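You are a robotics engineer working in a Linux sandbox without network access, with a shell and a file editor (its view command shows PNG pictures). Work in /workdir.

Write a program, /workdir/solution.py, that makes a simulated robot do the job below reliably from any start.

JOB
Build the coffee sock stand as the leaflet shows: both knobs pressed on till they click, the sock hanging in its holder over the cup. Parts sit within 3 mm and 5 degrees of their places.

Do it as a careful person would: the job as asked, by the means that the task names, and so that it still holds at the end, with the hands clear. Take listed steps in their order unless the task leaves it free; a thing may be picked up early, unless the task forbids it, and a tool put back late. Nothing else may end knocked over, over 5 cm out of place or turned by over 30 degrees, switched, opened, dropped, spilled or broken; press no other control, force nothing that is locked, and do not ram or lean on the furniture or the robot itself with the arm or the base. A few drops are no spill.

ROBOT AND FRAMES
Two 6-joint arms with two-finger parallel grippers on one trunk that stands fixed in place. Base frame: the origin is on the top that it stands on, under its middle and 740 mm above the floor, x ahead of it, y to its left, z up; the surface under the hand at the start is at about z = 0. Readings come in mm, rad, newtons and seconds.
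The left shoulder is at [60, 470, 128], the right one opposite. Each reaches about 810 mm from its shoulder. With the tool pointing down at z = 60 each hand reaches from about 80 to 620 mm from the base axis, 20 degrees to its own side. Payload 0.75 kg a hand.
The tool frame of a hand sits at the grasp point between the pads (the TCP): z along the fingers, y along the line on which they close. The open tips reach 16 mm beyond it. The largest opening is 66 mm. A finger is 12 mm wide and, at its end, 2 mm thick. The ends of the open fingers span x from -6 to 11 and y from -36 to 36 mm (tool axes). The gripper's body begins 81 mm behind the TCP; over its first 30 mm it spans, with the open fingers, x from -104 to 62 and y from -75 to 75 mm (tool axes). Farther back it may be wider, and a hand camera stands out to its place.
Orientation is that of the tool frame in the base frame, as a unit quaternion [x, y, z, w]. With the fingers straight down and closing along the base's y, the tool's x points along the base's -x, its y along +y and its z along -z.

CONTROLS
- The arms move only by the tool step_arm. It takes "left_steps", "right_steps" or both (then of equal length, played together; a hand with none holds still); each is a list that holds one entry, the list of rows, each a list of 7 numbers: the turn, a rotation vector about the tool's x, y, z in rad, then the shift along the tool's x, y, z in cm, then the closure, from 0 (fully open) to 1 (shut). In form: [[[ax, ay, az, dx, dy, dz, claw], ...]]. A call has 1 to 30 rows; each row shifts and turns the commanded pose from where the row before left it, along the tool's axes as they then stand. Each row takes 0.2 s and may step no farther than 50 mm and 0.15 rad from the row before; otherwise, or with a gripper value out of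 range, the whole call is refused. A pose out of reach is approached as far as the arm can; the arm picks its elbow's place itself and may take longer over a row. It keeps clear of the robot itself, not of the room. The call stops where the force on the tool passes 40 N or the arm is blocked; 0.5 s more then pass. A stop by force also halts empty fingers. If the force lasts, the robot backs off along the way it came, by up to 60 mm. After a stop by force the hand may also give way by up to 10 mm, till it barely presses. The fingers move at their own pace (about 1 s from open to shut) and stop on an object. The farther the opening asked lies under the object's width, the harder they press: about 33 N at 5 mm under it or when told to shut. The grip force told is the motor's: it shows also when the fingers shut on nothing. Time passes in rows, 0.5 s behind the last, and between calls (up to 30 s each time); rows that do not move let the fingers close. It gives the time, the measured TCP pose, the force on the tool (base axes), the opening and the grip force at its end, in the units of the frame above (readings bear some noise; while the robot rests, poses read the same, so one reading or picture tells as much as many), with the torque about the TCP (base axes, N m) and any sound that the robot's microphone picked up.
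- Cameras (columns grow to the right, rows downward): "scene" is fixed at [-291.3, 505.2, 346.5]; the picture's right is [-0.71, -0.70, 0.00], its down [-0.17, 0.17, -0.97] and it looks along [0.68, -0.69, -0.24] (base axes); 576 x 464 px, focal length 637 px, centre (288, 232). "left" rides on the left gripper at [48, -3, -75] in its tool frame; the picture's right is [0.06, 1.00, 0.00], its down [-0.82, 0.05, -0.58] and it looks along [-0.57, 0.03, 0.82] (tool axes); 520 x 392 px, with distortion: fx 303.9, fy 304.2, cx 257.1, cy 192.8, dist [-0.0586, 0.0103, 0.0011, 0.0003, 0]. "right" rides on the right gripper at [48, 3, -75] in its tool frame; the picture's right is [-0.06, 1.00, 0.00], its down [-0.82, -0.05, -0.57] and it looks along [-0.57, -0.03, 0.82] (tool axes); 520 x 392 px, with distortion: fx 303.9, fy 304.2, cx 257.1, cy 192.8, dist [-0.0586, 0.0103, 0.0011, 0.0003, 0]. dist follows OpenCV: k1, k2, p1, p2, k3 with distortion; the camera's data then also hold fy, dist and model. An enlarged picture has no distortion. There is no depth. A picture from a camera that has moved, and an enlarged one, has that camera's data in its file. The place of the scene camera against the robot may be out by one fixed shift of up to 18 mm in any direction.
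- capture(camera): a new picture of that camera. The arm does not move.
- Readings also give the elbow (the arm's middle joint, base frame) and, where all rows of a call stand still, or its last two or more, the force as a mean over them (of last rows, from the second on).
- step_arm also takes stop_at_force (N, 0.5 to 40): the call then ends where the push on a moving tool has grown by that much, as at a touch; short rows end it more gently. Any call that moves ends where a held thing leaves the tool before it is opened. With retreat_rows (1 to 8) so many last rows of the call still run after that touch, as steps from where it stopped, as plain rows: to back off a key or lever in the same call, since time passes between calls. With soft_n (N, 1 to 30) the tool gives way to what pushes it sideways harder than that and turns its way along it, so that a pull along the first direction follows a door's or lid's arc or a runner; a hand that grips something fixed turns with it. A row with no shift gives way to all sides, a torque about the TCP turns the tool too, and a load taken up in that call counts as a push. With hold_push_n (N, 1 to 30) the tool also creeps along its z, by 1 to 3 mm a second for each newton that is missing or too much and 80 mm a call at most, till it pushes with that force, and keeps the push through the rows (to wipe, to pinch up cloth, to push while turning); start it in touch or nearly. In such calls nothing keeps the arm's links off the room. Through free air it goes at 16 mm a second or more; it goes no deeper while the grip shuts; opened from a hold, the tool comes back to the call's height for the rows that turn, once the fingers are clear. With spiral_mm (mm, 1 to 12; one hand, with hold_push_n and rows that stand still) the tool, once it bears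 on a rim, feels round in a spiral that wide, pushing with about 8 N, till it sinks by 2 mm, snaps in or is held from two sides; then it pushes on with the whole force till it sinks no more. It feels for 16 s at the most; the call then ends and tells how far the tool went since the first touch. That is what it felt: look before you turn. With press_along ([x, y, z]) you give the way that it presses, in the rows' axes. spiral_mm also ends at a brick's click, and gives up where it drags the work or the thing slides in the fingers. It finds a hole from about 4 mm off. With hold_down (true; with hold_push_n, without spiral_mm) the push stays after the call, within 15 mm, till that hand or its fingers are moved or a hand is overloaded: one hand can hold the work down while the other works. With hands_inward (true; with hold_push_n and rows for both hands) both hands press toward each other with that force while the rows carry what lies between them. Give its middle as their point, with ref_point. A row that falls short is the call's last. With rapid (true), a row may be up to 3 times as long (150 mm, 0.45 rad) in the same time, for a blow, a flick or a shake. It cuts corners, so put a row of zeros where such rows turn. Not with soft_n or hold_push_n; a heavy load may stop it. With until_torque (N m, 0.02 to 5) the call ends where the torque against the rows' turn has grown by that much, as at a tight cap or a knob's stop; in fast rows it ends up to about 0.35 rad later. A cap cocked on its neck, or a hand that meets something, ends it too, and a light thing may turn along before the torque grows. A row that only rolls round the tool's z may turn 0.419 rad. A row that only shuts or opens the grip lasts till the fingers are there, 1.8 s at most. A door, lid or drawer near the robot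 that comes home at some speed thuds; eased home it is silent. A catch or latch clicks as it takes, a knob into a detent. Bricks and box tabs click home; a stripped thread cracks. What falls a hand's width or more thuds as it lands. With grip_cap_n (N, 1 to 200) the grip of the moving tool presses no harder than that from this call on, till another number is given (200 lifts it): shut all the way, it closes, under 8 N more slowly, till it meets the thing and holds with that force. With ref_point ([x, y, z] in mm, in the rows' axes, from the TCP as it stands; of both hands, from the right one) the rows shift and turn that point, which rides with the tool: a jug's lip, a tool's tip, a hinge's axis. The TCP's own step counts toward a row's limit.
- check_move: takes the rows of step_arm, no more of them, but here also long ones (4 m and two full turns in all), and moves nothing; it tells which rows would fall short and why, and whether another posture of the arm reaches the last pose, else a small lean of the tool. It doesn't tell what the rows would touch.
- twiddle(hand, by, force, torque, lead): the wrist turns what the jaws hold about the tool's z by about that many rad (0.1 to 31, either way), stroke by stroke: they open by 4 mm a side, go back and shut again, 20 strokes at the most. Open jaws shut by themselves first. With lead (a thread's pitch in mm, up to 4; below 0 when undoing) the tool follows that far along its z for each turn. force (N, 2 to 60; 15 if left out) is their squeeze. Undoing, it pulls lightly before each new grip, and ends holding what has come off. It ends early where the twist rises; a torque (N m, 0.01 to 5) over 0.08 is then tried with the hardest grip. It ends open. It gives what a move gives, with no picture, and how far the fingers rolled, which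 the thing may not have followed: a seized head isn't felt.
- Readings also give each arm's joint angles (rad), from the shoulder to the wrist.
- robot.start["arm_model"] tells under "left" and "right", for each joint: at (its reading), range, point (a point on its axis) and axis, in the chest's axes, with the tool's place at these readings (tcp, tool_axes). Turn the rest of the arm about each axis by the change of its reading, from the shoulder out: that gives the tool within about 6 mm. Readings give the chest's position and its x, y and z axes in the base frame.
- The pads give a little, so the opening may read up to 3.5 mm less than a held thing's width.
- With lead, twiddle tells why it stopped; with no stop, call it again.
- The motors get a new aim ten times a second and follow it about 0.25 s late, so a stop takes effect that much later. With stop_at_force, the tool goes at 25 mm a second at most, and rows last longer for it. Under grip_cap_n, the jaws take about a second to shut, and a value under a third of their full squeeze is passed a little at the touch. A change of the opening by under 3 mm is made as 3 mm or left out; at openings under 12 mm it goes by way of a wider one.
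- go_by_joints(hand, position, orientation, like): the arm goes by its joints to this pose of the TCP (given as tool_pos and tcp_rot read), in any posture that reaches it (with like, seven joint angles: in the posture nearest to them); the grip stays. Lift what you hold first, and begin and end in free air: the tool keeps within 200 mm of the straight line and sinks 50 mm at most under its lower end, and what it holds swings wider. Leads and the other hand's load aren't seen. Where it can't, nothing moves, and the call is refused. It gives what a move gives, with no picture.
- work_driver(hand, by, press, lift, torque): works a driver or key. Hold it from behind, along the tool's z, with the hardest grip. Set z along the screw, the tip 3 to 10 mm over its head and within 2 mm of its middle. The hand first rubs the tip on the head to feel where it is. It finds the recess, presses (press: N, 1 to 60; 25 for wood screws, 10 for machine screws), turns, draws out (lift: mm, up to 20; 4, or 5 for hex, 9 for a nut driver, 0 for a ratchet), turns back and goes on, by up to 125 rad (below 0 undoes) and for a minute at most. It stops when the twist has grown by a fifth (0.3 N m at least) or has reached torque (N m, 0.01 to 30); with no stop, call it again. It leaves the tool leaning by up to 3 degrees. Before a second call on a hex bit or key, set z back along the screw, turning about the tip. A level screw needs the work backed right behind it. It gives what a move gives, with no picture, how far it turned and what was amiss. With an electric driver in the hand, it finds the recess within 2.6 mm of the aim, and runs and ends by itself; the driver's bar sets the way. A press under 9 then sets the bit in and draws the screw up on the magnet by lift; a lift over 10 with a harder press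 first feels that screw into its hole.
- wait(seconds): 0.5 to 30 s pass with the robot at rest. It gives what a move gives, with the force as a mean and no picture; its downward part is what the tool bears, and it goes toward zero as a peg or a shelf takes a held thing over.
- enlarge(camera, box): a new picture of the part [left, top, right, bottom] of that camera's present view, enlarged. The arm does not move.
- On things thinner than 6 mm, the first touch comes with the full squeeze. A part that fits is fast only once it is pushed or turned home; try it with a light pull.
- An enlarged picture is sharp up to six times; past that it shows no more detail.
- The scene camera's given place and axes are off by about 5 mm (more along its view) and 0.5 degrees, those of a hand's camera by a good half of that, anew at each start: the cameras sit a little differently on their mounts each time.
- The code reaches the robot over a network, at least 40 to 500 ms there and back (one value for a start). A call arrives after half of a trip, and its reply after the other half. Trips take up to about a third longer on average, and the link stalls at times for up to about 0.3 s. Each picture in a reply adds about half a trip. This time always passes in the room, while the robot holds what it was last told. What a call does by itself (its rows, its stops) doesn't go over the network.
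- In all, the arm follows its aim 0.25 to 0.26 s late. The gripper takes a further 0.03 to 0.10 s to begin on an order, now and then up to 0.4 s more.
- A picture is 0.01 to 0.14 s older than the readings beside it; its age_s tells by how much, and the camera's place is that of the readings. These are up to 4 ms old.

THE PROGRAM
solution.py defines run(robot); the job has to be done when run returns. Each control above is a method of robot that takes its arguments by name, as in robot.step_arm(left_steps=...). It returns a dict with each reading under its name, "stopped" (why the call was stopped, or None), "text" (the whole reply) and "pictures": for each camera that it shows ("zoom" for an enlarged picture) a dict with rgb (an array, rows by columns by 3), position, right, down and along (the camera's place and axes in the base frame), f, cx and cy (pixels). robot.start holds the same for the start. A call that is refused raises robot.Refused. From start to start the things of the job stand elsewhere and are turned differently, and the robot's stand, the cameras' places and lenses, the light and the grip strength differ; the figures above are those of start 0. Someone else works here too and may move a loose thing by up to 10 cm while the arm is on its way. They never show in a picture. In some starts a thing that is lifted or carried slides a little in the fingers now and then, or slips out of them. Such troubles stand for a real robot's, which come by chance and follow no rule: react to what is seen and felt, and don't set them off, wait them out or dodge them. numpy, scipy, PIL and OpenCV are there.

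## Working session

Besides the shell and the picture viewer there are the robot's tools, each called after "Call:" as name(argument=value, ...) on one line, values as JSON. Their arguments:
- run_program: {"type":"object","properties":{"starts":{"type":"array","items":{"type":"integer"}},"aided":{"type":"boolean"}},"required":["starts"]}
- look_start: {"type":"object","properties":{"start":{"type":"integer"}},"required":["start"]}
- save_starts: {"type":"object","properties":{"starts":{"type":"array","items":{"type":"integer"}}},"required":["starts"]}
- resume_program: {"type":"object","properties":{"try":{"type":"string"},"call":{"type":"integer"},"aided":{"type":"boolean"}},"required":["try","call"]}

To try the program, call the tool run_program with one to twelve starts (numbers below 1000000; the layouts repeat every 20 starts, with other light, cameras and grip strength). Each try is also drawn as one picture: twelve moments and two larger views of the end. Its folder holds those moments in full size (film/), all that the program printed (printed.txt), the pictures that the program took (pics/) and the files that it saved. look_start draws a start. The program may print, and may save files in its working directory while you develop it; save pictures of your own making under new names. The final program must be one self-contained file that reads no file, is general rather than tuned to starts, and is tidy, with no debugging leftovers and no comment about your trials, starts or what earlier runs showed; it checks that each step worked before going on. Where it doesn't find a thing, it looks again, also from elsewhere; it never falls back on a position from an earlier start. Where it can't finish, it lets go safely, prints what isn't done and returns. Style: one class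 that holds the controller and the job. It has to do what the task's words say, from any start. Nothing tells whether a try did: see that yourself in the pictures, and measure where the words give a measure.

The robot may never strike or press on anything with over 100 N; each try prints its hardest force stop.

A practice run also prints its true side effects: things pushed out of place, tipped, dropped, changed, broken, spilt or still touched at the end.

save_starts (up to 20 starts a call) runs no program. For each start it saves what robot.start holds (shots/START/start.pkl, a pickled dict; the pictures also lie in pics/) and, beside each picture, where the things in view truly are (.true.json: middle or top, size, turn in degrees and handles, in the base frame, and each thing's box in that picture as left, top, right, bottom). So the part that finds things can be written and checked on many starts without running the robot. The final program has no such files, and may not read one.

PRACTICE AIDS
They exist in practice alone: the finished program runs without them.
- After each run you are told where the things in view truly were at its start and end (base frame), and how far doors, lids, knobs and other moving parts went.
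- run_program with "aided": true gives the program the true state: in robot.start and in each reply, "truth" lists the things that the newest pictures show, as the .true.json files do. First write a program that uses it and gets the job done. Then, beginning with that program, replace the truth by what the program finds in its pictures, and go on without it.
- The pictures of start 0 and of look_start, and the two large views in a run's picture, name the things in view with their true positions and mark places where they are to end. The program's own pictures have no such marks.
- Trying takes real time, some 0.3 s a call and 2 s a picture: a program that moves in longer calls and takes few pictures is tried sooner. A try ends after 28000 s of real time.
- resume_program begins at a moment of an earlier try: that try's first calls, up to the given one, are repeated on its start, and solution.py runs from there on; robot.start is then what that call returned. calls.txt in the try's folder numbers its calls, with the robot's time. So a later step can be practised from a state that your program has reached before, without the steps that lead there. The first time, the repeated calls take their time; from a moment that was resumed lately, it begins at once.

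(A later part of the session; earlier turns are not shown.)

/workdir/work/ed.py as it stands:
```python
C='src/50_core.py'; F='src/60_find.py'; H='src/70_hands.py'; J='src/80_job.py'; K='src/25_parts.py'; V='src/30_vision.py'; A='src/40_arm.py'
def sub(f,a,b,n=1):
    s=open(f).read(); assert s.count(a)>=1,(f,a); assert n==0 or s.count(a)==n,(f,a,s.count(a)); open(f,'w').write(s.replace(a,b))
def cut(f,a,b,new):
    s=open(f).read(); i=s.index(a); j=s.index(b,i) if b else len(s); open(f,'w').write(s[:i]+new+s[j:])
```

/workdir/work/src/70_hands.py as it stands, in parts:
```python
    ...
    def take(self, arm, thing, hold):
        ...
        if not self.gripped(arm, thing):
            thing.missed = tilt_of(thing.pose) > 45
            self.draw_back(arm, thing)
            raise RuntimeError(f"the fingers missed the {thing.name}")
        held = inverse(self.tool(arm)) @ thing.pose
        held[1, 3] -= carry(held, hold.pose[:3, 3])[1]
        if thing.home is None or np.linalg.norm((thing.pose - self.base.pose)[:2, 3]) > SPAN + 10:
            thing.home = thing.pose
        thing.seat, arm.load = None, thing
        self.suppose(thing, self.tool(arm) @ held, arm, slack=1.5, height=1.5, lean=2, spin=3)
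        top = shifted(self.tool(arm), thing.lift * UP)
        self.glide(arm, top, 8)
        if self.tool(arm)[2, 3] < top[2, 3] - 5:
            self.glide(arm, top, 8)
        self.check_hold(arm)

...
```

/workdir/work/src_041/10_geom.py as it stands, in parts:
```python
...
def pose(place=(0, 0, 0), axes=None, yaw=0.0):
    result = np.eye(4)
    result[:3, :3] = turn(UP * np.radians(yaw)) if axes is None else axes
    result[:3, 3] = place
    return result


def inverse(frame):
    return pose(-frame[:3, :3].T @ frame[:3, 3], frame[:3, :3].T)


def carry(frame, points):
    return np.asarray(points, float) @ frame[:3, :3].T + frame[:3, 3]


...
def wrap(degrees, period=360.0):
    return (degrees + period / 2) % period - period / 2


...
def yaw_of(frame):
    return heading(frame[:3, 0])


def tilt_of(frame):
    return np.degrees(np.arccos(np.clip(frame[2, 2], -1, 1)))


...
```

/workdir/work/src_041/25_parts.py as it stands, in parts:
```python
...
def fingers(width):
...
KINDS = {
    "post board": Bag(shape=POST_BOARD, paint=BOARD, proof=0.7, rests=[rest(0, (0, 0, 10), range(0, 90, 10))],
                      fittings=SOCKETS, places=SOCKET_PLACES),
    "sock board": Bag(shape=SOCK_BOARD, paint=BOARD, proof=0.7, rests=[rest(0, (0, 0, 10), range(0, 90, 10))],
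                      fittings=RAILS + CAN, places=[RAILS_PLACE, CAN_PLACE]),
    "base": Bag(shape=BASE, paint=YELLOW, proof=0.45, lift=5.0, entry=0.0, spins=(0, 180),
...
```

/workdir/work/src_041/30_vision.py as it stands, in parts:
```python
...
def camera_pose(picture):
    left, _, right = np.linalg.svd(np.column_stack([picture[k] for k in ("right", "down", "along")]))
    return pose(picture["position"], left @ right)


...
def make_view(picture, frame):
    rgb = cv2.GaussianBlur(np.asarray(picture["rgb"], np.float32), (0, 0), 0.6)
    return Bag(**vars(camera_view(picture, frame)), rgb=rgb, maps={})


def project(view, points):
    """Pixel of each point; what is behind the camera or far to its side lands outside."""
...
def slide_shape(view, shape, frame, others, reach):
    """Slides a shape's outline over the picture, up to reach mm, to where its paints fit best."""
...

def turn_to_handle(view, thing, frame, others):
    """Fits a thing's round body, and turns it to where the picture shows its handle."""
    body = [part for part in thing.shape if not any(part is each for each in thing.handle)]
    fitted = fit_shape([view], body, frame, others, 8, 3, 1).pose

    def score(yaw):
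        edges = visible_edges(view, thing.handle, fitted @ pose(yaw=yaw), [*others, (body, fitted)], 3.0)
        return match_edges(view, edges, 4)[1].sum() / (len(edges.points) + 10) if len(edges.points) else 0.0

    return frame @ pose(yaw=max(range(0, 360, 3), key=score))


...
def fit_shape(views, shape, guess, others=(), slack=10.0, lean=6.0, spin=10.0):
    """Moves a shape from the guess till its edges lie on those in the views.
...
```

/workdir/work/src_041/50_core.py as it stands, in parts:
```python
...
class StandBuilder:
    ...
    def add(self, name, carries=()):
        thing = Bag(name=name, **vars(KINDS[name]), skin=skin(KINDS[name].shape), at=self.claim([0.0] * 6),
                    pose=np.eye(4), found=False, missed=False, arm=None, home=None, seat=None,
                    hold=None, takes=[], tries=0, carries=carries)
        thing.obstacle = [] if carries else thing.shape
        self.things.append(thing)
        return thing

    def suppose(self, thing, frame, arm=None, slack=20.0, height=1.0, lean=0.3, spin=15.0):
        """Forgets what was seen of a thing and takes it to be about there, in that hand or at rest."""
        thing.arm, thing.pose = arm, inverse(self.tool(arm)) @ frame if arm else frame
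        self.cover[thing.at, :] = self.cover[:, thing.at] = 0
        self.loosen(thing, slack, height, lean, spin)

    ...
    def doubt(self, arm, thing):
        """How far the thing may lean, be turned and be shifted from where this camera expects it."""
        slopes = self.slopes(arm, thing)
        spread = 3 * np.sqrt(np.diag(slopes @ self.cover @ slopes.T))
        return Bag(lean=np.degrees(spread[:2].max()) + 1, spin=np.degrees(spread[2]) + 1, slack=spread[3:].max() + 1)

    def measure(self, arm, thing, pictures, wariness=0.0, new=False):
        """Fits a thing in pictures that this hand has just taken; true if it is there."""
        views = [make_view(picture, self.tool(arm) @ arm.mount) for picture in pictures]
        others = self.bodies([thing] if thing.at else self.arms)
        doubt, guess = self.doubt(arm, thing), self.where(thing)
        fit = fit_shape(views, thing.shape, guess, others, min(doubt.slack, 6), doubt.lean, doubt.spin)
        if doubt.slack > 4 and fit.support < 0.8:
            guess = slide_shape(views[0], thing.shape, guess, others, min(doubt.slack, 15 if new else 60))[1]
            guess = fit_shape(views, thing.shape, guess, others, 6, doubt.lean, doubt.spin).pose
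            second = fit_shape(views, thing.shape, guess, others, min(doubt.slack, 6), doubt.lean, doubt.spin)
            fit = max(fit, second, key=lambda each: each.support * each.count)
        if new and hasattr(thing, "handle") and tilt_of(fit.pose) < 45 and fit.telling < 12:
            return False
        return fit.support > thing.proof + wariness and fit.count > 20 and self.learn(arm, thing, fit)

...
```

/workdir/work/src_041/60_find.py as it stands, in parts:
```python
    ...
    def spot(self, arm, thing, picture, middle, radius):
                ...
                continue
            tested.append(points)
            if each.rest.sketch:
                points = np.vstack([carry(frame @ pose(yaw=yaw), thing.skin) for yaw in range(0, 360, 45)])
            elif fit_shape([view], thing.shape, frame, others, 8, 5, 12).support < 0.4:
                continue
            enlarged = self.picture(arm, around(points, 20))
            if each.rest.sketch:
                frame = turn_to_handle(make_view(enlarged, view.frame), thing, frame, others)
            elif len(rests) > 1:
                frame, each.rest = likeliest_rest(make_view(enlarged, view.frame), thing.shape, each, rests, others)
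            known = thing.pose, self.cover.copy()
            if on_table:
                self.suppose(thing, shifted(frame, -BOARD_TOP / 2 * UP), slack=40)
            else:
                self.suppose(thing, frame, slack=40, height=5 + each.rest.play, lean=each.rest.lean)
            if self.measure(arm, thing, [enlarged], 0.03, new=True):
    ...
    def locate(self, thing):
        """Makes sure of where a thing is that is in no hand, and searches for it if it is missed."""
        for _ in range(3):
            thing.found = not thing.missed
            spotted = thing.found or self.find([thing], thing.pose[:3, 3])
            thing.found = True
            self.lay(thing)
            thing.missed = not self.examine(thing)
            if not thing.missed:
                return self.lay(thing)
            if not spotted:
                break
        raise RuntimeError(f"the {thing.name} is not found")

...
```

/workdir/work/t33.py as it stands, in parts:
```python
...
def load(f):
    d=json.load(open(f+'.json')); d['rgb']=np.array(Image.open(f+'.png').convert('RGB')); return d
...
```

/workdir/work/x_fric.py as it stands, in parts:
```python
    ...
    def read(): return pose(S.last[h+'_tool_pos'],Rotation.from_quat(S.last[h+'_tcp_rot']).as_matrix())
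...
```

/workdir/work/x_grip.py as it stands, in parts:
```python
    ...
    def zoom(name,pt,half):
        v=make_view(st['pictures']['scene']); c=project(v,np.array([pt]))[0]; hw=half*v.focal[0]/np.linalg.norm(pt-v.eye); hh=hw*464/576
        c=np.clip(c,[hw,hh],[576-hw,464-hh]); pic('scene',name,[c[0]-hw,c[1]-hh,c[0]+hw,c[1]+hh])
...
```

View /workdir/work/g.png

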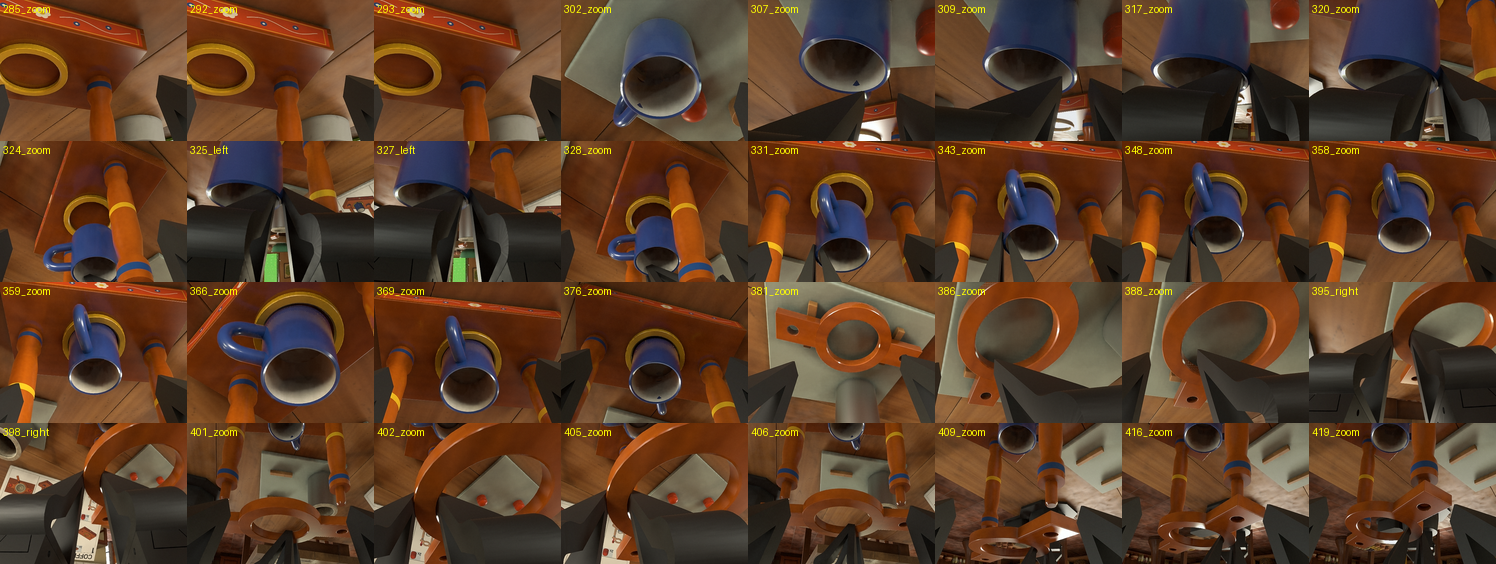

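```bash
cd /workdir/work; python - <<'E'
from ed import *
sub(V,'''def turn_to_handle(view, thing, frame, others):
    """Fits a thing's round body, and turns it to where the picture shows its handle."""''','''def turn_to_handle(view, thing, frame, others, reach):
    """Fits a thing's round body, and turns it, by up to reach degrees, to where the picture shows its handle."""''')
sub(V,'max(range(0, 360, 3), key=score)','max(sorted(range(-reach, reach + 1, 2), key=abs), key=score)')
sub(F,'turn_to_handle(make_view(enlarged, view.frame), thing, frame, others)','turn_to_handle(make_view(enlarged, view.frame), thing, frame, others, 180)')
E
cat > t37.py <<'E'
# recovery of a turned handle, on the program's own pictures of the finished stand
import sys,glob,json,time,numpy as np
exec(''.join(open(f).read() for f in sorted(glob.glob('src/*.py'))))
END={3021:(240,-49.5,18,-39,-47),3000:(237,-103.5,19,-45,-45),3042:(238.5,-3,16,-48,-48),3063:(248,-61,19,-44,-45),3084:(239,-59.5,14,-50,-53),3108:(243,-42,18.5,-44,-45),3153:(236,37,17,-47,-48),3229:(246,-75,18,-45,-50),3195:(232,-33,18,-46,-47)}
name=sys.argv[1]; T=KINDS[name]
for s,(x,y,a,sy,cy) in END.items():
    b=pose((x,y,0),yaw=a); W={'base':[b],'post':[b@pose((k,0,30)) for k in(-75,75)],'holder':[b@pose((0,0,205))],'knob':[b@pose((k,0,217)) for k in(-75,75)],'cup':[pose((x,y,30),yaw=cy)],'sock':[pose((x,y,217),yaw=sy)]}
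    fs=sorted((int(f.split('/')[-1].split('_')[0]),f) for f in glob.glob('../runs/041_start%d/pics/*zoom.png'%s))
    fs=[e for e in fs if e[0] in(773,782,785)] if s==3021 else fs[-10:]
    for n,f in fs:
        pic=json.load(open(f[:-3]+'json')); pic['rgb']=cv2.imread(f)[:,:,::-1]; cam=camera_pose(pic); v=make_view(pic,cam); me=W[name][0]
        if np.abs(project(v,carry(me,(0,0,0 if name=='sock' else 25)))-v.size/2).max()>120: continue
        bodies=[(KINDS[k].shape,p) for k in W if k!=name for p in W[k]]
        g=slide_shape(v,T.shape,me,bodies,25)[1]; g=fit_shape([v],T.shape,g,bodies,6,4,4).pose
        cam=me@inverse(g)@cam; v=make_view(pic,cam); sg=1 if cam[1,3]>y else -1
        mount=camera_pose(dict(position=[48,-3*sg,-75],right=[.06*sg,1,0],down=[-.82,.05*sg,-.58],along=[-.57,.03*sg,.82])); others=bodies+[(fingers(66),cam@inverse(mount))]
        ref=fit_shape([v],T.shape,me,others,4,3,4); tell=fit_shape([v],T.shape,me,others,4,3,19); out=['s%.2f tell %.2f n%d t%d'%(ref.support,tell.support,ref.count,ref.telling)]
        if ref.support<0.4: continue
        for off in (0,-8,8,-15):
            f1=fit_shape([v],T.shape,ref.pose@pose(yaw=off),others,6,3,7); t=time.time(); g=turn_to_handle(v,T,f1.pose,others,24); f2=fit_shape([v],T.shape,g,others,6,3,7); t=time.time()-t
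            best=max(f1,f2,key=lambda e:e.support*e.count); d=lambda e: wrap(yaw_of(e.pose)-yaw_of(ref.pose))
            out.append('%+5.1f s%.2f>%+5.1f'%(d(f1),f1.support,d(best)))
        print(s,n,' | '.join(out),'%.1fs'%t)
E
export OMP_NUM_THREADS=1; (python t37.py sock > /tmp/a.txt 2>&1 & python t37.py cup > /tmp/b.txt 2>&1 & wait); cat /tmp/a.txt; echo; cat /tmp/b.txt
```

```text
3021 773 s0.76 tell 0.51 n490 t31 |  -0.0 s0.76> -0.0 |  -9.2 s0.71> -0.0 |  +0.0 s0.76> -0.0 |  -9.4 s0.71> -0.0 0.2s
3021 782 s0.86 tell 0.86 n671 t73 |  -0.0 s0.86> -0.0 |  -7.4 s0.80> -0.0 |  +3.6 s0.78> -0.0 | -11.2 s0.80> -0.0 0.4s
3021 785 s0.82 tell 0.73 n592 t46 |  -0.0 s0.83> -0.0 |  -6.2 s0.78> -0.0 |  +6.7 s0.77> +0.0 | -14.9 s0.77> -0.0 0.2s
3000 698 s0.81 tell 0.75 n516 t47 |  +0.1 s0.81> +0.1 |  -6.5 s0.77> +0.1 |  +0.1 s0.81> +0.1 |  -6.7 s0.77> -0.0 0.2s
3000 699 s0.82 tell 0.76 n518 t48 |  +0.0 s0.82> +0.0 |  -4.2 s0.76> +0.0 |  +0.1 s0.82> +0.1 |  -6.7 s0.77> +0.0 0.2s
3000 707 s0.91 tell 0.78 n676 t58 |  +0.0 s0.90> +0.0 |  -6.6 s0.88> -0.0 |  +7.2 s0.86> +0.1 | -14.9 s0.86> +0.0 0.2s
3000 710 s0.82 tell 0.82 n524 t57 |  +0.0 s0.81> -0.0 |  -6.6 s0.70> -0.0 |  +9.2 s0.73> -0.0 | -13.5 s0.71> +0.0 0.2s
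3000 716 s0.89 tell 0.89 n584 t55 |  -0.0 s0.90> -0.0 |  -7.4 s0.83> +0.0 |  +5.4 s0.83> -0.0 | -14.6 s0.81> -0.0 0.2s
3000 734 s0.84 tell 0.84 n535 t57 |  +0.0 s0.84> +0.0 |  -6.7 s0.75> +0.0 |  +8.6 s0.76> +0.0 | -15.2 s0.77> +0.0 0.2s
3000 740 s0.87 tell 0.88 n574 t55 |  +0.0 s0.87> +0.0 |  -7.3 s0.81> +0.1 |  +5.6 s0.83> +0.0 | -12.2 s0.81> -0.0 0.2s
3042 721 s0.85 tell 0.85 n458 t73 |  -0.0 s0.86> -0.0 |  +0.0 s0.85> +0.0 |  +8.8 s0.80> -0.0 | -14.2 s0.73> -0.0 0.2s
3042 722 s0.84 tell 0.84 n452 t72 |  +0.0 s0.84> +0.0 |  -0.0 s0.84> +0.0 |  +9.0 s0.79> +0.0 | -14.2 s0.73> -0.0 0.2s
3042 729 s0.89 tell 0.69 n654 t47 |  -0.0 s0.89> -0.0 |  -7.9 s0.84> -0.0 |  +0.0 s0.90> +0.0 |  -9.4 s0.84> -0.0 0.2s
3042 741 s0.89 tell 0.88 n616 t62 |  -0.1 s0.88> -0.1 |  -2.7 s0.85> -0.1 |  +7.7 s0.83> -0.0 | -12.7 s0.80> -0.0 0.2s
3042 765 s0.86 tell 0.83 n600 t55 |  -0.0 s0.86> -0.0 |  -2.7 s0.84> -0.0 |  +7.6 s0.81> -0.0 | -13.5 s0.81> -0.0 0.2s
3063 886 s0.77 tell 0.77 n486 t65 |  +0.0 s0.77> +0.0 |  +0.0 s0.78> +0.0 |  +0.2 s0.77> -0.0 |  -7.3 s0.59> +0.1 0.2s
3063 887 s0.66 tell 0.66 n404 t67 |  +0.1 s0.65> -0.1 |  +0.1 s0.66> +0.1 |  +0.1 s0.66> +0.1 |  -8.3 s0.57> +0.1 0.3s
3063 895 s0.85 tell 0.85 n610 t46 |  -0.0 s0.85> +0.1 |  -8.4 s0.77> +0.0 |  +4.0 s0.80> +0.1 | -14.8 s0.75> +0.0 0.3s
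3063 898 s0.84 tell 0.81 n537 t51 |  +0.0 s0.84> +0.0 |  -7.7 s0.76> +0.0 |  +7.8 s0.76> +0.0 | -15.6 s0.74> +0.0 0.2s
3063 903 s0.83 tell 0.83 n543 t68 |  -0.0 s0.82> -0.0 |  -4.4 s0.77> -0.0 |  +5.4 s0.76> -0.0 | -12.2 s0.74> +0.0 0.2s
3063 922 s0.82 tell 0.77 n526 t49 |  +0.0 s0.82> +0.0 |  -7.8 s0.75> +0.0 |  +7.8 s0.75> +0.0 | -15.4 s0.73> +0.0 0.2s
3063 927 s0.79 tell 0.79 n516 t70 |  +0.0 s0.79> +0.0 |  -4.5 s0.72> +0.0 |  +5.3 s0.72> +0.0 | -12.6 s0.69> +0.0 0.2s
3084 804 s0.81 tell 0.81 n354 t0 |  -0.5 s0.82> -0.5 |  -1.2 s0.81> -1.2 |  +0.2 s0.80> -1.3 |  -1.7 s0.80> -1.3 0.2s
3084 805 s0.87 tell 0.56 n349 t0 |  -1.9 s0.88> -1.9 |  -2.1 s0.86> -2.1 |  -1.2 s0.87> -1.2 |  -2.6 s0.87> -2.6 0.3s
3084 813 s0.73 tell 0.74 n536 t52 |  -0.0 s0.74> -0.0 |  -8.1 s0.68> -0.0 |  +4.3 s0.69> -0.0 | -14.7 s0.67> -0.0 0.3s
3084 816 s0.71 tell 0.72 n451 t52 |  +0.0 s0.71> +0.0 |  -6.8 s0.63> -0.0 |  +8.3 s0.62> +0.0 | -15.1 s0.60> +0.0 0.3s
3084 821 s0.87 tell 0.76 n557 t45 |  +0.0 s0.87> +0.0 |  -6.7 s0.82> +0.0 |  +7.0 s0.82> +0.0 | -11.6 s0.80> +0.0 0.2s
3084 840 s0.69 tell 0.69 n436 t48 |  -0.0 s0.69> -0.0 |  -6.7 s0.59> -0.0 |  +8.3 s0.62> -0.0 | -14.8 s0.61> -0.0 0.2s
3084 845 s0.87 tell 0.84 n577 t52 |  +0.0 s0.87> +0.0 |  -6.6 s0.84> +0.0 |  +6.9 s0.84> -0.0 | -11.6 s0.82> +0.0 0.2s
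3108 622 s0.73 tell 0.49 n462 t29 |  +0.0 s0.73> -0.0 |  -9.0 s0.69> -2.3 |  +0.0 s0.73> +0.0 |  -9.0 s0.68> -2.2 0.3s
3108 623 s0.71 tell 0.46 n445 t27 |  -0.0 s0.71> -0.0 |  -9.2 s0.69> +0.0 |  -0.0 s0.71> -0.0 |  -9.3 s0.69> -0.0 0.3s
3108 640 s0.84 tell 0.84 n554 t63 |  +0.0 s0.84> +0.0 |  -7.0 s0.76> +0.0 |  +7.5 s0.77> +0.0 | -15.7 s0.75> +0.0 0.2s
3108 659 s0.83 tell 0.83 n521 t53 |  +0.0 s0.82> +0.0 |  -7.7 s0.73> +0.0 |  +8.2 s0.74> +0.0 | -15.3 s0.73> +0.0 0.2s
3108 664 s0.89 tell 0.89 n586 t59 |  -0.0 s0.89> -0.0 |  -6.6 s0.80> -0.0 |  +7.7 s0.81> -0.0 | -14.1 s0.81> -0.0 0.2s
3153 781 s0.84 tell 0.81 n533 t48 |  +0.0 s0.84> +0.0 |  -6.9 s0.79> -0.0 |  +4.1 s0.80> -0.0 |  -6.9 s0.79> +0.0 0.2s
3153 782 s0.84 tell 0.78 n531 t47 |  -0.0 s0.84> +0.0 |  -6.7 s0.78> +0.0 |  +4.1 s0.79> +0.0 |  -6.7 s0.78> +0.0 0.2s
3153 789 s0.91 tell 0.83 n644 t54 |  -0.0 s0.91> -0.0 |  -2.9 s0.88> +0.0 |  +8.0 s0.84> -0.0 | -10.8 s0.86> -0.0 0.2s
3153 792 s0.81 tell 0.36 n571 t21 |  +0.0 s0.81> -2.8 |  -5.8 s0.82> -2.8 |  +3.9 s0.82> -2.8 |  -9.3 s0.80> -2.8 0.2s
3153 799 s0.80 tell 0.78 n506 t52 |  +0.0 s0.80> +0.0 |  -7.6 s0.71> +0.0 |  +7.9 s0.75> +0.0 | -15.4 s0.72> +0.0 0.2s
3153 817 s0.84 tell 0.40 n584 t24 |  +0.0 s0.84> -2.8 |  -6.1 s0.83> -2.8 |  +5.2 s0.82> -0.0 |  -9.9 s0.82> -2.8 0.2s
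3153 822 s0.79 tell 0.78 n490 t48 |  +0.0 s0.78> +0.0 |  -7.6 s0.67> +0.0 |  +8.0 s0.73> +0.0 | -15.7 s0.71> +0.0 0.2s
3229 856 s0.81 tell 0.81 n494 t53 |  -0.0 s0.81> -0.0 |  -8.3 s0.71> +0.0 |  +7.8 s0.72> -0.0 | -16.2 s0.70> +0.0 0.2s
3229 861 s0.88 tell 0.88 n582 t55 |  -0.0 s0.88> -0.0 |  -7.4 s0.81> -0.0 |  +4.8 s0.83> -0.0 | -15.9 s0.80> -0.0 0.2s
3195 656 s0.64 tell 0.07 n286 t0 |  +0.1 s0.64> +0.1 | -11.0 s0.62>-24.4 |  +7.0 s0.71> +7.0 | -11.3 s0.61>-24.3 0.3s
3195 657 s0.60 tell 0.07 n274 t0 |  -0.0 s0.61> -0.0 |  -9.1 s0.59>-22.8 |  +8.3 s0.68> +8.3 |  -9.5 s0.59>-23.7 0.2s
3195 666 s0.77 tell 0.76 n513 t52 |  +0.1 s0.76> +0.1 |  -9.2 s0.67> +0.1 |  +5.2 s0.69> +0.1 |  -9.5 s0.66> +0.0 0.4s
3195 669 s0.75 tell 0.75 n460 t55 |  +0.0 s0.75> +0.0 |  -7.1 s0.66> +0.0 |  +7.4 s0.66> +0.0 | -15.7 s0.68> +0.0 0.2s
3195 675 s0.82 tell 0.82 n523 t56 |  +0.0 s0.84> +0.0 |  -7.9 s0.75> +0.0 |  +5.2 s0.79> +0.0 | -12.5 s0.75> +0.0 0.2s
3195 694 s0.72 tell 0.72 n447 t49 |  +0.0 s0.73> +0.0 |  -6.4 s0.64> +0.0 |  +7.8 s0.66> -0.0 | -16.9 s0.66> +0.0 0.3s
3195 699 s0.87 tell 0.88 n578 t57 |  +0.0 s0.88> +0.0 |  -7.1 s0.80> +0.0 |  +4.9 s0.82> -0.0 | -12.8 s0.81> +0.0 0.2s

3021 785 s0.73 tell 0.73 n131 t48 |  -0.0 s0.73> -0.0 |  -9.7 s0.53> -0.0 |  +3.2 s0.54> -0.0 |  -9.8 s0.53> -0.0 0.3s
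3000 707 s0.81 tell 0.84 n43 t38 |  +0.6 s0.81> +0.4 |  -6.5 s0.12> +1.1 |  +9.7 s0.20> +0.3 |  -9.5 s0.09> +0.4 0.2s
3000 721 s0.82 tell 0.82 n203 t65 |  -0.1 s0.81> -0.1 |  -0.0 s0.82> -0.0 |  +0.0 s0.82> +0.0 | -11.0 s0.59> -0.0 0.3s
3000 724 s0.79 tell 0.79 n218 t30 |  -0.0 s0.79> -0.0 |  -9.0 s0.68> -0.0 |  +7.1 s0.68> -0.0 | -13.6 s0.65> -0.0 0.2s
3000 729 s0.81 tell 0.81 n195 t15 |  +0.0 s0.78> +0.0 |  -0.0 s0.80> +0.0 |  +0.0 s0.80> +0.0 | -10.3 s0.76> +0.0 0.2s
3042 746 s0.75 tell 0.76 n204 t55 |  +0.1 s0.73> +0.1 |  -0.1 s0.72> -0.0 |  +0.2 s0.76> +0.2 | -16.7 s0.60> +0.1 0.3s
3042 749 s0.74 tell 0.74 n203 t29 |  -0.0 s0.73> -0.0 |  -9.0 s0.65> -0.0 |  +7.2 s0.65> -0.0 | -13.9 s0.63> -0.0 0.2s
3042 754 s0.72 tell 0.62 n181 t12 |  +0.0 s0.72> +0.0 |  -0.0 s0.73> -0.0 |  +0.0 s0.72> +0.0 |  -9.3 s0.69> +0.0 0.2s
3042 760 s0.64 tell 0.64 n59 t1 |  +0.1 s0.66> +0.1 |  -7.9 s0.64> -1.9 |  +8.1 s0.58> -1.9 | -15.0 s0.63> -2.8 0.3s
3063 908 s0.84 tell 0.84 n205 t66 |  -0.0 s0.84> -0.0 |  -0.0 s0.84> -0.0 |  +0.0 s0.84> +0.0 | -13.1 s0.61> -0.0 0.2s
3063 911 s0.72 tell 0.68 n205 t26 |  +0.0 s0.71> +0.0 |  -5.0 s0.68> -0.0 |  +7.4 s0.62> -0.0 | -12.0 s0.59> -0.0 0.2s
3063 916 s0.77 tell 0.77 n203 t23 |  -0.0 s0.77> -0.0 |  -0.0 s0.77> -0.0 |  +4.7 s0.71> -0.0 |  -8.1 s0.68> -0.0 0.2s
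3084 826 s0.89 tell 0.89 n228 t66 |  -0.0 s0.89> +0.0 |  -0.1 s0.89> +0.0 |  +0.1 s0.89> +0.1 | -16.7 s0.63> -0.0 0.2s
3084 829 s0.76 tell 0.76 n217 t41 |  -0.0 s0.76> -0.0 | -10.5 s0.65> -0.0 |  +5.6 s0.65> -0.0 | -12.6 s0.63> -0.0 0.3s
3084 835 s0.73 tell 0.74 n171 t12 |  +0.0 s0.74> +0.0 |  -2.2 s0.72> +0.0 |  +0.0 s0.74> +0.0 | -15.0 s0.75> +0.0 0.3s
3108 635 s0.63 tell 0.63 n57 t0 |  -0.0 s0.62> -0.0 |  -8.0 s0.62> -4.0 |  +8.0 s0.61> -4.0 | -15.0 s0.65>-15.0 0.2s
3108 645 s0.86 tell 0.86 n211 t63 |  +0.0 s0.87> +0.0 |  +0.1 s0.86> +0.1 |  -0.1 s0.87> -0.1 | -11.7 s0.63> +0.2 0.3s
3108 648 s0.71 tell 0.71 n215 t28 |  -0.0 s0.70> -0.0 |  -6.1 s0.65> +0.0 |  +9.7 s0.64> +0.0 | -13.5 s0.62> -0.0 0.2s
3108 654 s0.74 tell 0.71 n195 t16 |  +0.0 s0.73> +0.0 | -10.0 s0.72> +0.0 |  +0.2 s0.74> +0.2 | -10.1 s0.72> +0.0 0.2s
3108 659 s0.55 tell 0.54 n52 t0 |  -0.0 s0.55> -0.0 |  -8.0 s0.56> -8.0 |  +8.0 s0.56> +8.0 | -15.0 s0.54> -1.0 0.2s
3153 804 s0.75 tell 0.75 n166 t10 |  -0.0 s0.76> +0.0 |  -0.1 s0.76> -0.1 |  +5.4 s0.71> +0.0 | -10.4 s0.73> +0.0 0.2s
3153 807 s0.79 tell 0.79 n195 t22 |  -0.0 s0.78> -0.0 |  -5.0 s0.74> -0.0 |  +0.0 s0.78> -0.0 |  -5.0 s0.73> -0.0 0.2s
3153 812 s0.76 tell 0.76 n236 t34 |  -0.0 s0.76> -0.0 |  -9.7 s0.66> -0.0 |  +8.6 s0.68> -0.0 | -13.3 s0.65> -0.0 0.3s
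3229 816 s0.78 tell 0.77 n204 t23 |  -0.0 s0.78> -0.0 |  -3.6 s0.70> -0.0 |  +6.2 s0.70> -0.0 | -14.5 s0.69> -0.0 0.2s
3229 821 s0.80 tell 0.80 n206 t26 |  +0.0 s0.79> -0.0 |  -4.6 s0.73> -0.0 |  +0.0 s0.79> +0.0 |  -0.0 s0.79> +0.0 0.2s
3229 829 s0.67 tell 0.66 n318 t67 |  +0.0 s0.67> +0.0 |  -0.0 s0.67> -0.0 |  +0.0 s0.66> +0.0 | -14.0 s0.56> +0.0 0.3s
3229 832 s0.81 tell 0.81 n239 t42 |  +0.0 s0.81> +0.0 | -10.8 s0.67> +0.0 |  +6.5 s0.68> +0.0 | -15.6 s0.67> +0.0 0.2s
3229 837 s0.80 tell 0.80 n206 t30 |  -0.0 s0.80> -0.0 |  -0.0 s0.80> -0.0 |  +0.0 s0.79> -0.0 |  -0.0 s0.80> -0.0 0.2s
3229 842 s0.85 tell 0.84 n211 t67 |  +0.1 s0.85> +0.1 |  -0.1 s0.85> -0.1 |  +0.1 s0.82> -0.0 | -10.0 s0.56> +0.1 0.2s
3229 845 s0.82 tell 0.82 n239 t44 |  +0.0 s0.81> +0.0 | -10.4 s0.68> -0.0 |  +7.8 s0.67> +0.0 | -15.2 s0.68> -0.0 0.2s
3229 850 s0.78 tell 0.78 n192 t16 |  +0.0 s0.79> +0.0 |  -6.8 s0.72> +0.0 |  +0.0 s0.79> +0.0 |  -6.9 s0.71> +0.0 0.2s
3195 680 s0.81 tell 0.81 n220 t51 |  -0.0 s0.83> -0.0 |  -0.0 s0.81> -0.0 |  +0.0 s0.83> +0.0 | -15.1 s0.64> -0.0 0.2s
3195 683 s0.80 tell 0.80 n226 t35 |  +0.0 s0.80> +0.0 | -10.2 s0.67> +0.0 |  +6.0 s0.66> +0.0 | -13.8 s0.67> +0.0 0.2s
3195 689 s0.74 tell 0.74 n196 t21 |  -0.0 s0.74> -0.0 |  -0.1 s0.73> -0.0 |  +0.0 s0.72> -0.0 |  -4.3 s0.70> -0.0 0.3s
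```

```bash
cd /workdir/work; python - <<'E'
from ed import *
sub(C,'''        if new and hasattr(thing, "handle") and tilt_of(fit.pose) < 45 and fit.telling < 12:
            return False
''','''        if hasattr(thing, "handle") and not thing.arm and tilt_of(fit.pose) < 45:
            guess = turn_to_handle(views[0], thing, fit.pose, others, 24)
            second = fit_shape(views, thing.shape, guess, others, min(doubt.slack, 6), doubt.lean, doubt.spin)
            fit = second if second.telling > fit.telling + 4 else fit
            if new and fit.telling < 12:
                return False
''')
sub(F,'''        """Makes sure of where a thing is that is in no hand, and searches for it if it is missed."""
        for _ in range(3):
''','''        """Makes sure of where a thing is that is in no hand. If it is missed, it is looked for
        where it was let go, and then all over the table."""
        if thing.missed and thing.left_at is not None:
            self.suppose(thing, thing.left_at, slack=4, height=3, lean=2, spin=8)
            thing.missed = False
        for _ in range(3):
''')
sub(H,'''        arm.load = None
        self.suppose(thing, frame''','''        arm.load, thing.left_at = None, frame
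        self.suppose(thing, frame''')
sub(C,"hold=None, takes=[]","hold=None, left_at=None, takes=[]")
E
sed -i 's/best=max(f1,f2,key=lambda e:e.support\*e.count)/best=f2 if f2.telling>f1.telling+4 else f1/' t37.py
export OMP_NUM_THREADS=1; (python t37.py sock > /tmp/a.txt 2>&1 & python t37.py cup > /tmp/b.txt 2>&1 & wait); cat /tmp/a.txt /tmp/b.txt | grep -E '> ?[-+]([1-9]|0\.[5-9])'
```

```text
3084 804 s0.81 tell 0.81 n354 t0 |  -0.5 s0.82> -0.5 |  -1.2 s0.81> -1.2 |  +0.2 s0.80> +0.2 |  -1.7 s0.80> -1.7 0.3s
3084 805 s0.87 tell 0.56 n349 t0 |  -1.9 s0.88> -1.9 |  -2.1 s0.86> -2.1 |  -1.2 s0.87> -1.2 |  -2.6 s0.87> -2.6 0.2s
3108 622 s0.73 tell 0.49 n462 t29 |  +0.0 s0.73> +0.0 |  -9.0 s0.69> -2.3 |  +0.0 s0.73> +0.0 |  -9.0 s0.68> -2.2 0.3s
3153 792 s0.81 tell 0.36 n571 t21 |  +0.0 s0.81> -2.8 |  -5.8 s0.82> -2.8 |  +3.9 s0.82> -2.8 |  -9.3 s0.80> -2.8 0.2s
3153 817 s0.84 tell 0.40 n584 t24 |  +0.0 s0.84> -2.8 |  -6.1 s0.83> -2.8 |  +5.2 s0.82> -0.0 |  -9.9 s0.82> -2.8 0.2s
3195 656 s0.64 tell 0.07 n286 t0 |  +0.1 s0.64>-21.8 | -11.0 s0.62>-24.4 |  +7.0 s0.71> +7.0 | -11.3 s0.61>-24.3 0.3s
3195 657 s0.60 tell 0.07 n274 t0 |  -0.0 s0.61> -0.0 |  -9.1 s0.59> -9.1 |  +8.3 s0.68> +8.3 |  -9.5 s0.59>-23.7 0.2s
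3000 707 s0.81 tell 0.84 n43 t38 |  +0.6 s0.81> +0.6 |  -6.5 s0.12> +1.1 |  +9.7 s0.20> +0.3 |  -9.5 s0.09> +0.4 0.2s
3042 760 s0.64 tell 0.64 n59 t1 |  +0.1 s0.66> +0.1 |  -7.9 s0.64> -7.9 |  +8.1 s0.58> +8.1 | -15.0 s0.63>-15.0 0.3s
3108 635 s0.63 tell 0.63 n57 t0 |  -0.0 s0.62> -0.0 |  -8.0 s0.62> -8.0 |  +8.0 s0.61> +8.0 | -15.0 s0.65>-15.0 0.2s
3108 659 s0.55 tell 0.54 n52 t0 |  -0.0 s0.55> -0.0 |  -8.0 s0.56> -8.0 |  +8.0 s0.56> +8.0 | -15.0 s0.54>-15.0 0.2s
```

```bash
cd /workdir/work; python - <<'E'
import cv2,numpy as np
ims=[cv2.resize(cv2.imread('../runs/041_start%d/pics/%d_zoom.png'%e),(520,392)) for e in ((3195,656),(3153,789),(3153,792),(3153,799))]
cv2.imwrite('g.png',np.vstack([np.hstack(ims[:2]),np.hstack(ims[2:])]))
E
```

```text
(no output)
```

View /workdir/work/g.png

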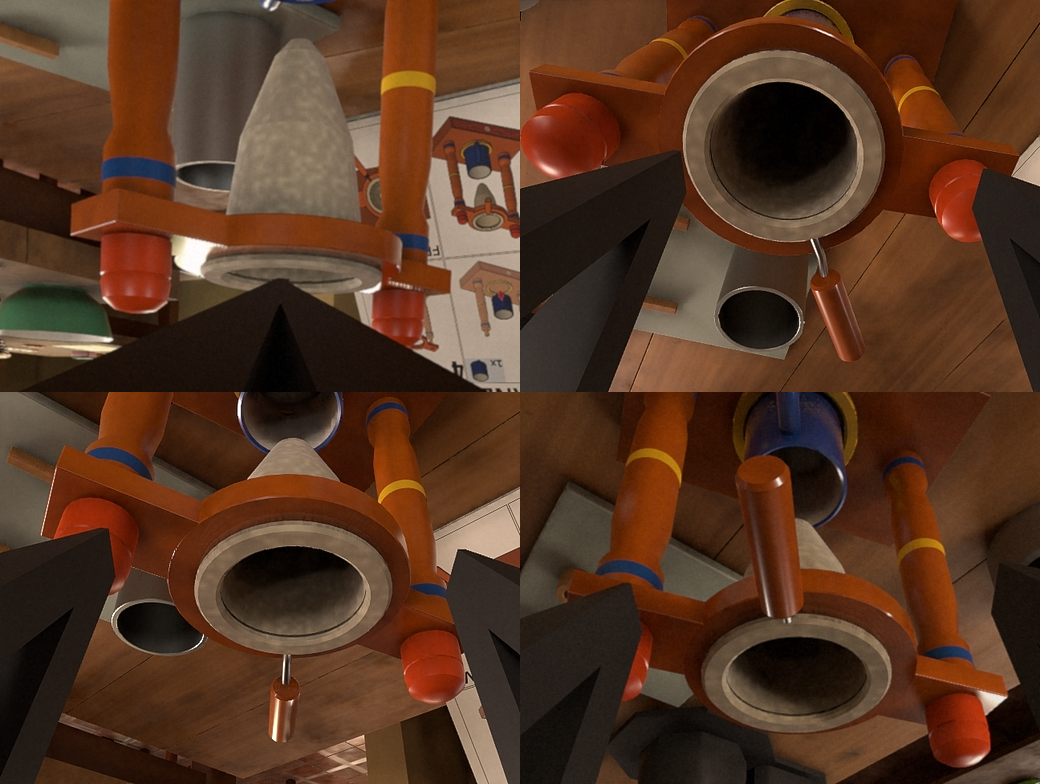

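```bash
cd /workdir/work; for s in 149 171 164 160; do echo == $s; tac ../runs/037_start$s/log.txt | sed '/PLAN sock/q' | tac | grep -E "sock ok|PLAN|  #.* r [0-9]+ (sink|relax|set_width|rise|settle)" | sed -n '1p;10,36p' | sed 's/ok s.*->//; s/ t[0-9]* r / /' | cut -c1-135; done | head -90
```

```text
== 149
PLAN sock right cost 0.6 az 45 dip 72 [ 0.3 -1.4  1.7  0.2  0.9 -1.5] az 77 dip 72 [ 1.  -1.4  1.4  0.1  1.3 -1.4] 0.1s
  #977 7 set_width [ 423. -317.  128.] lag [  4  16   3 -17  -7   9] F [ 2 -1  5] w 13.0   
  #978 3 relax [ 422.5 -316.3  128.2] lag [  4   9   3 -13  -5  13] F [1 1 1] w 13.0   
#981 R sock  (411.9 -250.1 236.6) y-79.1 t0.5 T(417 -280 198 -79 1)
#984 R sock  (237.7 -65.9 339.9) y-49.3 t3.8 T(261 -86 302 -49 4)
#991 R sock  (230.2 -67.6 232.5) y-47.4 t0.7 T(253 -88 193 -47 1)
#992 L sock  (229.7 -66.9 232.6) y-47.1 t1.3 T(253 -88 193 -47 1)
  #993 2 settle [ 275.4 -121.8  249.8] lag [ -1 -12   1  -3   2   1] F [4 6 1] w 13.0   
  #994 2 settle [ 276.5 -123.6  249.5] lag [  2 -12   1  -3  -3   4] F [3 5 1] w 13.0   
  #995 3 settle [ 277.4 -121.9  250.1] lag [  2 -12   1   1  -8  -3] F [3 4 1] w 13.0   
  #996 4 sink [ 277.6 -120.9  250.5] lag [ 2 16  1 -2 -3 -3] F [-1  1  1] w 13.0   
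  #997 3 settle [ 277.2 -120.8  250.5] lag [ 2 16  1 -4 -4 -1] F [-1 -1  1] w 13.0   
  #998 4 sink [ 277.5 -120.3  248.4] lag [ 2 20  1 -4 -4  1] F [-1  0  1] w 13.0   
  #999 4 sink [ 278.2 -119.5  244.7] lag [ 2 21  1 -4 -4  1] F [ 0 -1  2] w 13.0   
  #1000 4 sink [ 278.6 -119.   242.6] lag [ 2 22  1 -4 -4  1] F [-1 -1  1] w 13.0   
#1001 L sock  (231.8 -68.1 224.6) y-45.6 t0.5 T(255 -89 185 -46 0)
  #1002 4 sink [ 279.4 -117.4  237. ] lag [ 2 17  1 -4 -4 -1] F [-3 -3 -1] w 13.0   
  #1003 4 sink [ 278.8 -116.8  236.1] lag [ 0 20  1 -4 -4 -1] F [-3 -3  0] w 13.0   
#1004 L sock  (232.5 -66.4 218.2) y-45.6 t0.3 T(256 -89 178 -46 1)
  #1005 3 relax [ 279.8 -117.2  236.3] lag [ 2  9  1 -3 -3 -1] F [1 1 2] w 13.0   
  #1006 7 set_width [ 279.8 -117.2  236.3] lag [ 2  9  1 -3 -3 -1] F [1 1 1] w 36.0   
  #1007 3 rise [ 279.2 -118.   236.9] lag [  2 -19   1  -3  -7   1] F [ 2  4 -2] w 36.0   
  #1008 3 rise [ 278.4 -119.1  241.4] lag [  2 -20   1  -3  -7   1] F [ 2  3 -2] w 36.0   
#1011 L sock  (232.8 -67.0 217.5) y-46.4 t0.4 T(256 -88 178 -46 0)
  #1016 7 set_width [ 223.1 -310.8  331.6] lag [ 16  -4  10 -13  -4  12] F [3 4 6] w 66.0   
#1019 R sock  (232.8 -67.1 217.5) y-45.9 t0.2 T(256 -88 178 -46 0)
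#1022 R sock  (232.7 -67.2 217.5) y-45.4 t0.5 T(256 -88 178 -46 0)
#1027 L sock  (232.6 -67.5 217.6) y-45.0 t0.3 T(256 -88 178 -46 0)
== 171
PLAN sock right cost 0.5 az -19 dip 74 [ 0.5 -1.6  2.  -0.2  1.  -1. ] az 26 dip 74 [ 1.  -1.4  1.4 -0.2  1.3 -1.3] 0.0s
#581 R sock  (234.2 -101.8 338.2) y-45.2 t0.7 T(259 -126 299 -45 1)
#588 R sock  (234.0 -104.3 234.7) y-45.4 t0.4 T(258 -128 195 -45 1)
#589 L sock  (234.0 -104.1 235.0) y-45.4 t0.5 T(258 -128 195 -45 1)
  #590 3 settle [ 277.8 -153.4  249.4] lag [ -9 -24   7   9   4  -6] F [4 6 1] w 13.1   
  #591 4 sink [ 277.1 -153.8  248.5] lag [-8  4  5  5  2 -4] F [1 0 2] w 13.1   
  #592 4 sink [ 277.2 -153.6  245.4] lag [-8  7  4  5  0 -4] F [-2 -3  1] w 13.1   
  #593 2 settle [ 278.1 -152.   244.9] lag [-8  4  5  5 -7 -4] F [-3 -2  0] w 13.1   
  #594 4 sink [ 279.7 -150.8  241.2] lag [-6  6  4  5 -2 -4] F [-2 -1  1] w 13.1   
#595 L sock  (233.6 -104.1 225.2) y-44.4 t1.3 T(257 -129 185 -44 2)
  #596 2 settle [ 279.9 -150.3  241.1] lag [-6  6  4  7  0 -5] F [0 1 1] w 13.1   
  #597 4 sink [ 280.4 -149.4  237.6] lag [-6  7  4  7  0 -5] F [ 0 -1  2] w 13.1   
  #598 4 sink [ 280.8 -148.6  234.1] lag [-6  8  4  7  0 -5] F [-3 -5  0] w 13.1   
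#599 L sock  (233.6 -102.8 219.7) y-43.4 t2.0 T(257 -127 179 -43 3)
  #600 3 relax [ 280.7 -148.3  234.4] lag [-2  8  4  3  0 -3] F [-2 -6  1] w 13.1   
  #601 7 set_width [ 280.1 -147.8  232.4] lag [-5  3  4  5 -2  1] F [-3 -4 -2] w 35.8   
  #602 3 rise [ 279.9 -147.4  232.7] lag [ -5 -27   5   3  -2   1] F [2 4 0] w 35.8   
  #603 3 rise [ 279.3 -148.3  236.2] lag [ -5 -31   5   3  -2   1] F [ 0  3 -2] w 35.8   
#606 L sock  (233.9 -103.9 218.0) y-42.8 t0.6 T(259 -127 178 -43 0)
  #611 7 set_width [ 221.5 -309.8  330.2] lag [  2 -13   9  -2   7  11] F [ 0 -1 -2] w 65.9   
#614 R sock  (233.9 -104.2 217.9) y-42.6 t0.6 T(259 -127 178 -43 0)
#617 R sock  (234.0 -104.3 217.8) y-42.7 t0.7 T(259 -127 178 -43 0)
#622 L sock  (234.1 -104.5 218.0) y-42.5 t0.3 T(259 -127 178 -43 0)
#640 R sock  (233.5 -104.6 217.9) y-42.6 t0.6 T(259 -127 178 -43 0)
#645 L sock  (233.4 -104.8 218.1) y-42.4 t0.2 T(259 -127 178 -43 0)
== 164
PLAN sock right cost 0.7 az 39 dip 72 [ 0.4 -1.6  2.   0.1  0.9 -1.3] az 82 dip 72 [ 0.9 -1.3  1.3  0.1  1.3 -1.5] 0.1s
#505 R sock  (348.9 -251.9 237.7) y-86.3 t0.4 T(354 -285 198 -86 1)
#508 R sock  (238.6 -52.5 342.3) y-42.8 t0.7 T(267 -76 302 -43 0)
#515 R sock  (243.5 -50.2 228.0) y-42.1 t0.9 T(272 -74 189 -42 1)
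#516 L sock  (244.3 -49.6 229.0) y-42.3 t0.7 T(272 -74 188 -42 1)
  #517 3 settle [290.3 -99.4 244.3] lag [ -2 -14  -8   3  14  -8] F [5 7 1] w 13.0   
  #518 4 sink [ 289.5 -100.4  243.7] lag [-2 10 -9  3  9 -1] F [ 0 -1 -1] w 13.0   
  #519 2 settle [290.4 -98.6 244.2] lag [-2 10 -9  4  7  1] F [0 2 2] w 13.0   
  #520 4 sink [290.4 -98.1 243.8] lag [ -2  15 -11   2  11   3] F [-1 -2  1] w 13.0   
  #521 4 sink [290.  -98.3 243.1] lag [ -2  20 -13   1  11   3] F [-3 -3 -2] w 13.0   
#522 L sock  (240.7 -52.9 226.7) y-41.3 t1.3 T(268 -77 186 -41 2)
  #523 4 sink [290.7 -97.9 239.9] lag [  0  21 -13  -1   9   5] F [-3 -3 -1] w 13.0   
  #524 4 sink [291.7 -97.2 236.9] lag [  0  23 -13   1  11   5] F [ 0 -1  2] w 13.0   
  #525 4 sink [291.5 -96.8 236.1] lag [  0  28 -13  -1  11   5] F [-1 -3  2] w 13.0   
  #526 4 sink [291.7 -96.6 234.7] lag [  0  29 -13  -1  11   5] F [-3 -5  3] w 13.0   
#527 L sock  (241.7 -50.9 220.3) y-41.2 t2.2 T(269 -74 178 -40 3)
  #528 3 relax [291.6 -96.1 235.9] lag [ 0  9 -3  1  1  4] F [-2 -3  0] w 13.0   
  #529 7 set_width [291.2 -96.1 234.7] lag [ 0  9 -7 -1  4  2] F [2 2 3] w 35.6   
  #530 3 rise [291.4 -96.6 235.9] lag [  0 -17  -7   1   4   2] F [5 6 2] w 35.6   
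  #531 3 rise [290.8 -97.6 240.1] lag [  0 -19  -7   2   4   0] F [4 4 0] w 35.6   
#534 L sock  (242.3 -52.7 218.6) y-41.8 t0.4 T(271 -76 178 -40 0)
  #539 7 set_width [ 221.5 -311.4  330.7] lag [ 6  5 -9 -3 10  3] F [5 2 5] w 65.9   
#542 R sock  (242.2 -53.1 218.4) y-41.4 t0.2 T(271 -76 178 -40 0)
#545 R sock  (242.1 -53.6 218.2) y-40.5 t0.4 T(271 -76 178 -40 0)
#550 L sock  (242.2 -53.8 218.4) y-40.2 t0.1 T(271 -76 178 -40 0)
#568 R sock  (241.6 -53.7 218.4) y-40.4 t0.2 T(271 -76 178 -40 0)
#573 L sock  (241.2 -53.3 218.4) y-40.2 t0.3 T(271 -76 178 -40 0)
== 160
PLAN sock right cost 0.5 az -3 dip 73 [ 0.4 -1.7  2.1 -0.2  0.9 -1.1] az 25 dip 74 [ 1.  -1.4  1.5 -0.2  1.3 -1.3] 0.1s
#619 R sock  (237.8 -104.8 337.6) y-45.8 t0.2 T(266 -126 297 -46 1)
#626 R sock  (239.4 -104.4 234.3) y-46.2 t0.2 T(267 -126 194 -46 1)
#627 L sock  (239.4 -103.2 233.8) y-46.4 t0.5 T(267 -126 194 -46 1)
  #628 3 settle [ 283.  -160.   250.2] lag [  2 -29 -14  -4  20  -3] F [3 5 2] w 13.0   
  #629 2 settle [ 281.8 -160.9  249.8] lag [  2 -29 -14   3  13  -6] F [4 5 1] w 13.0   
```

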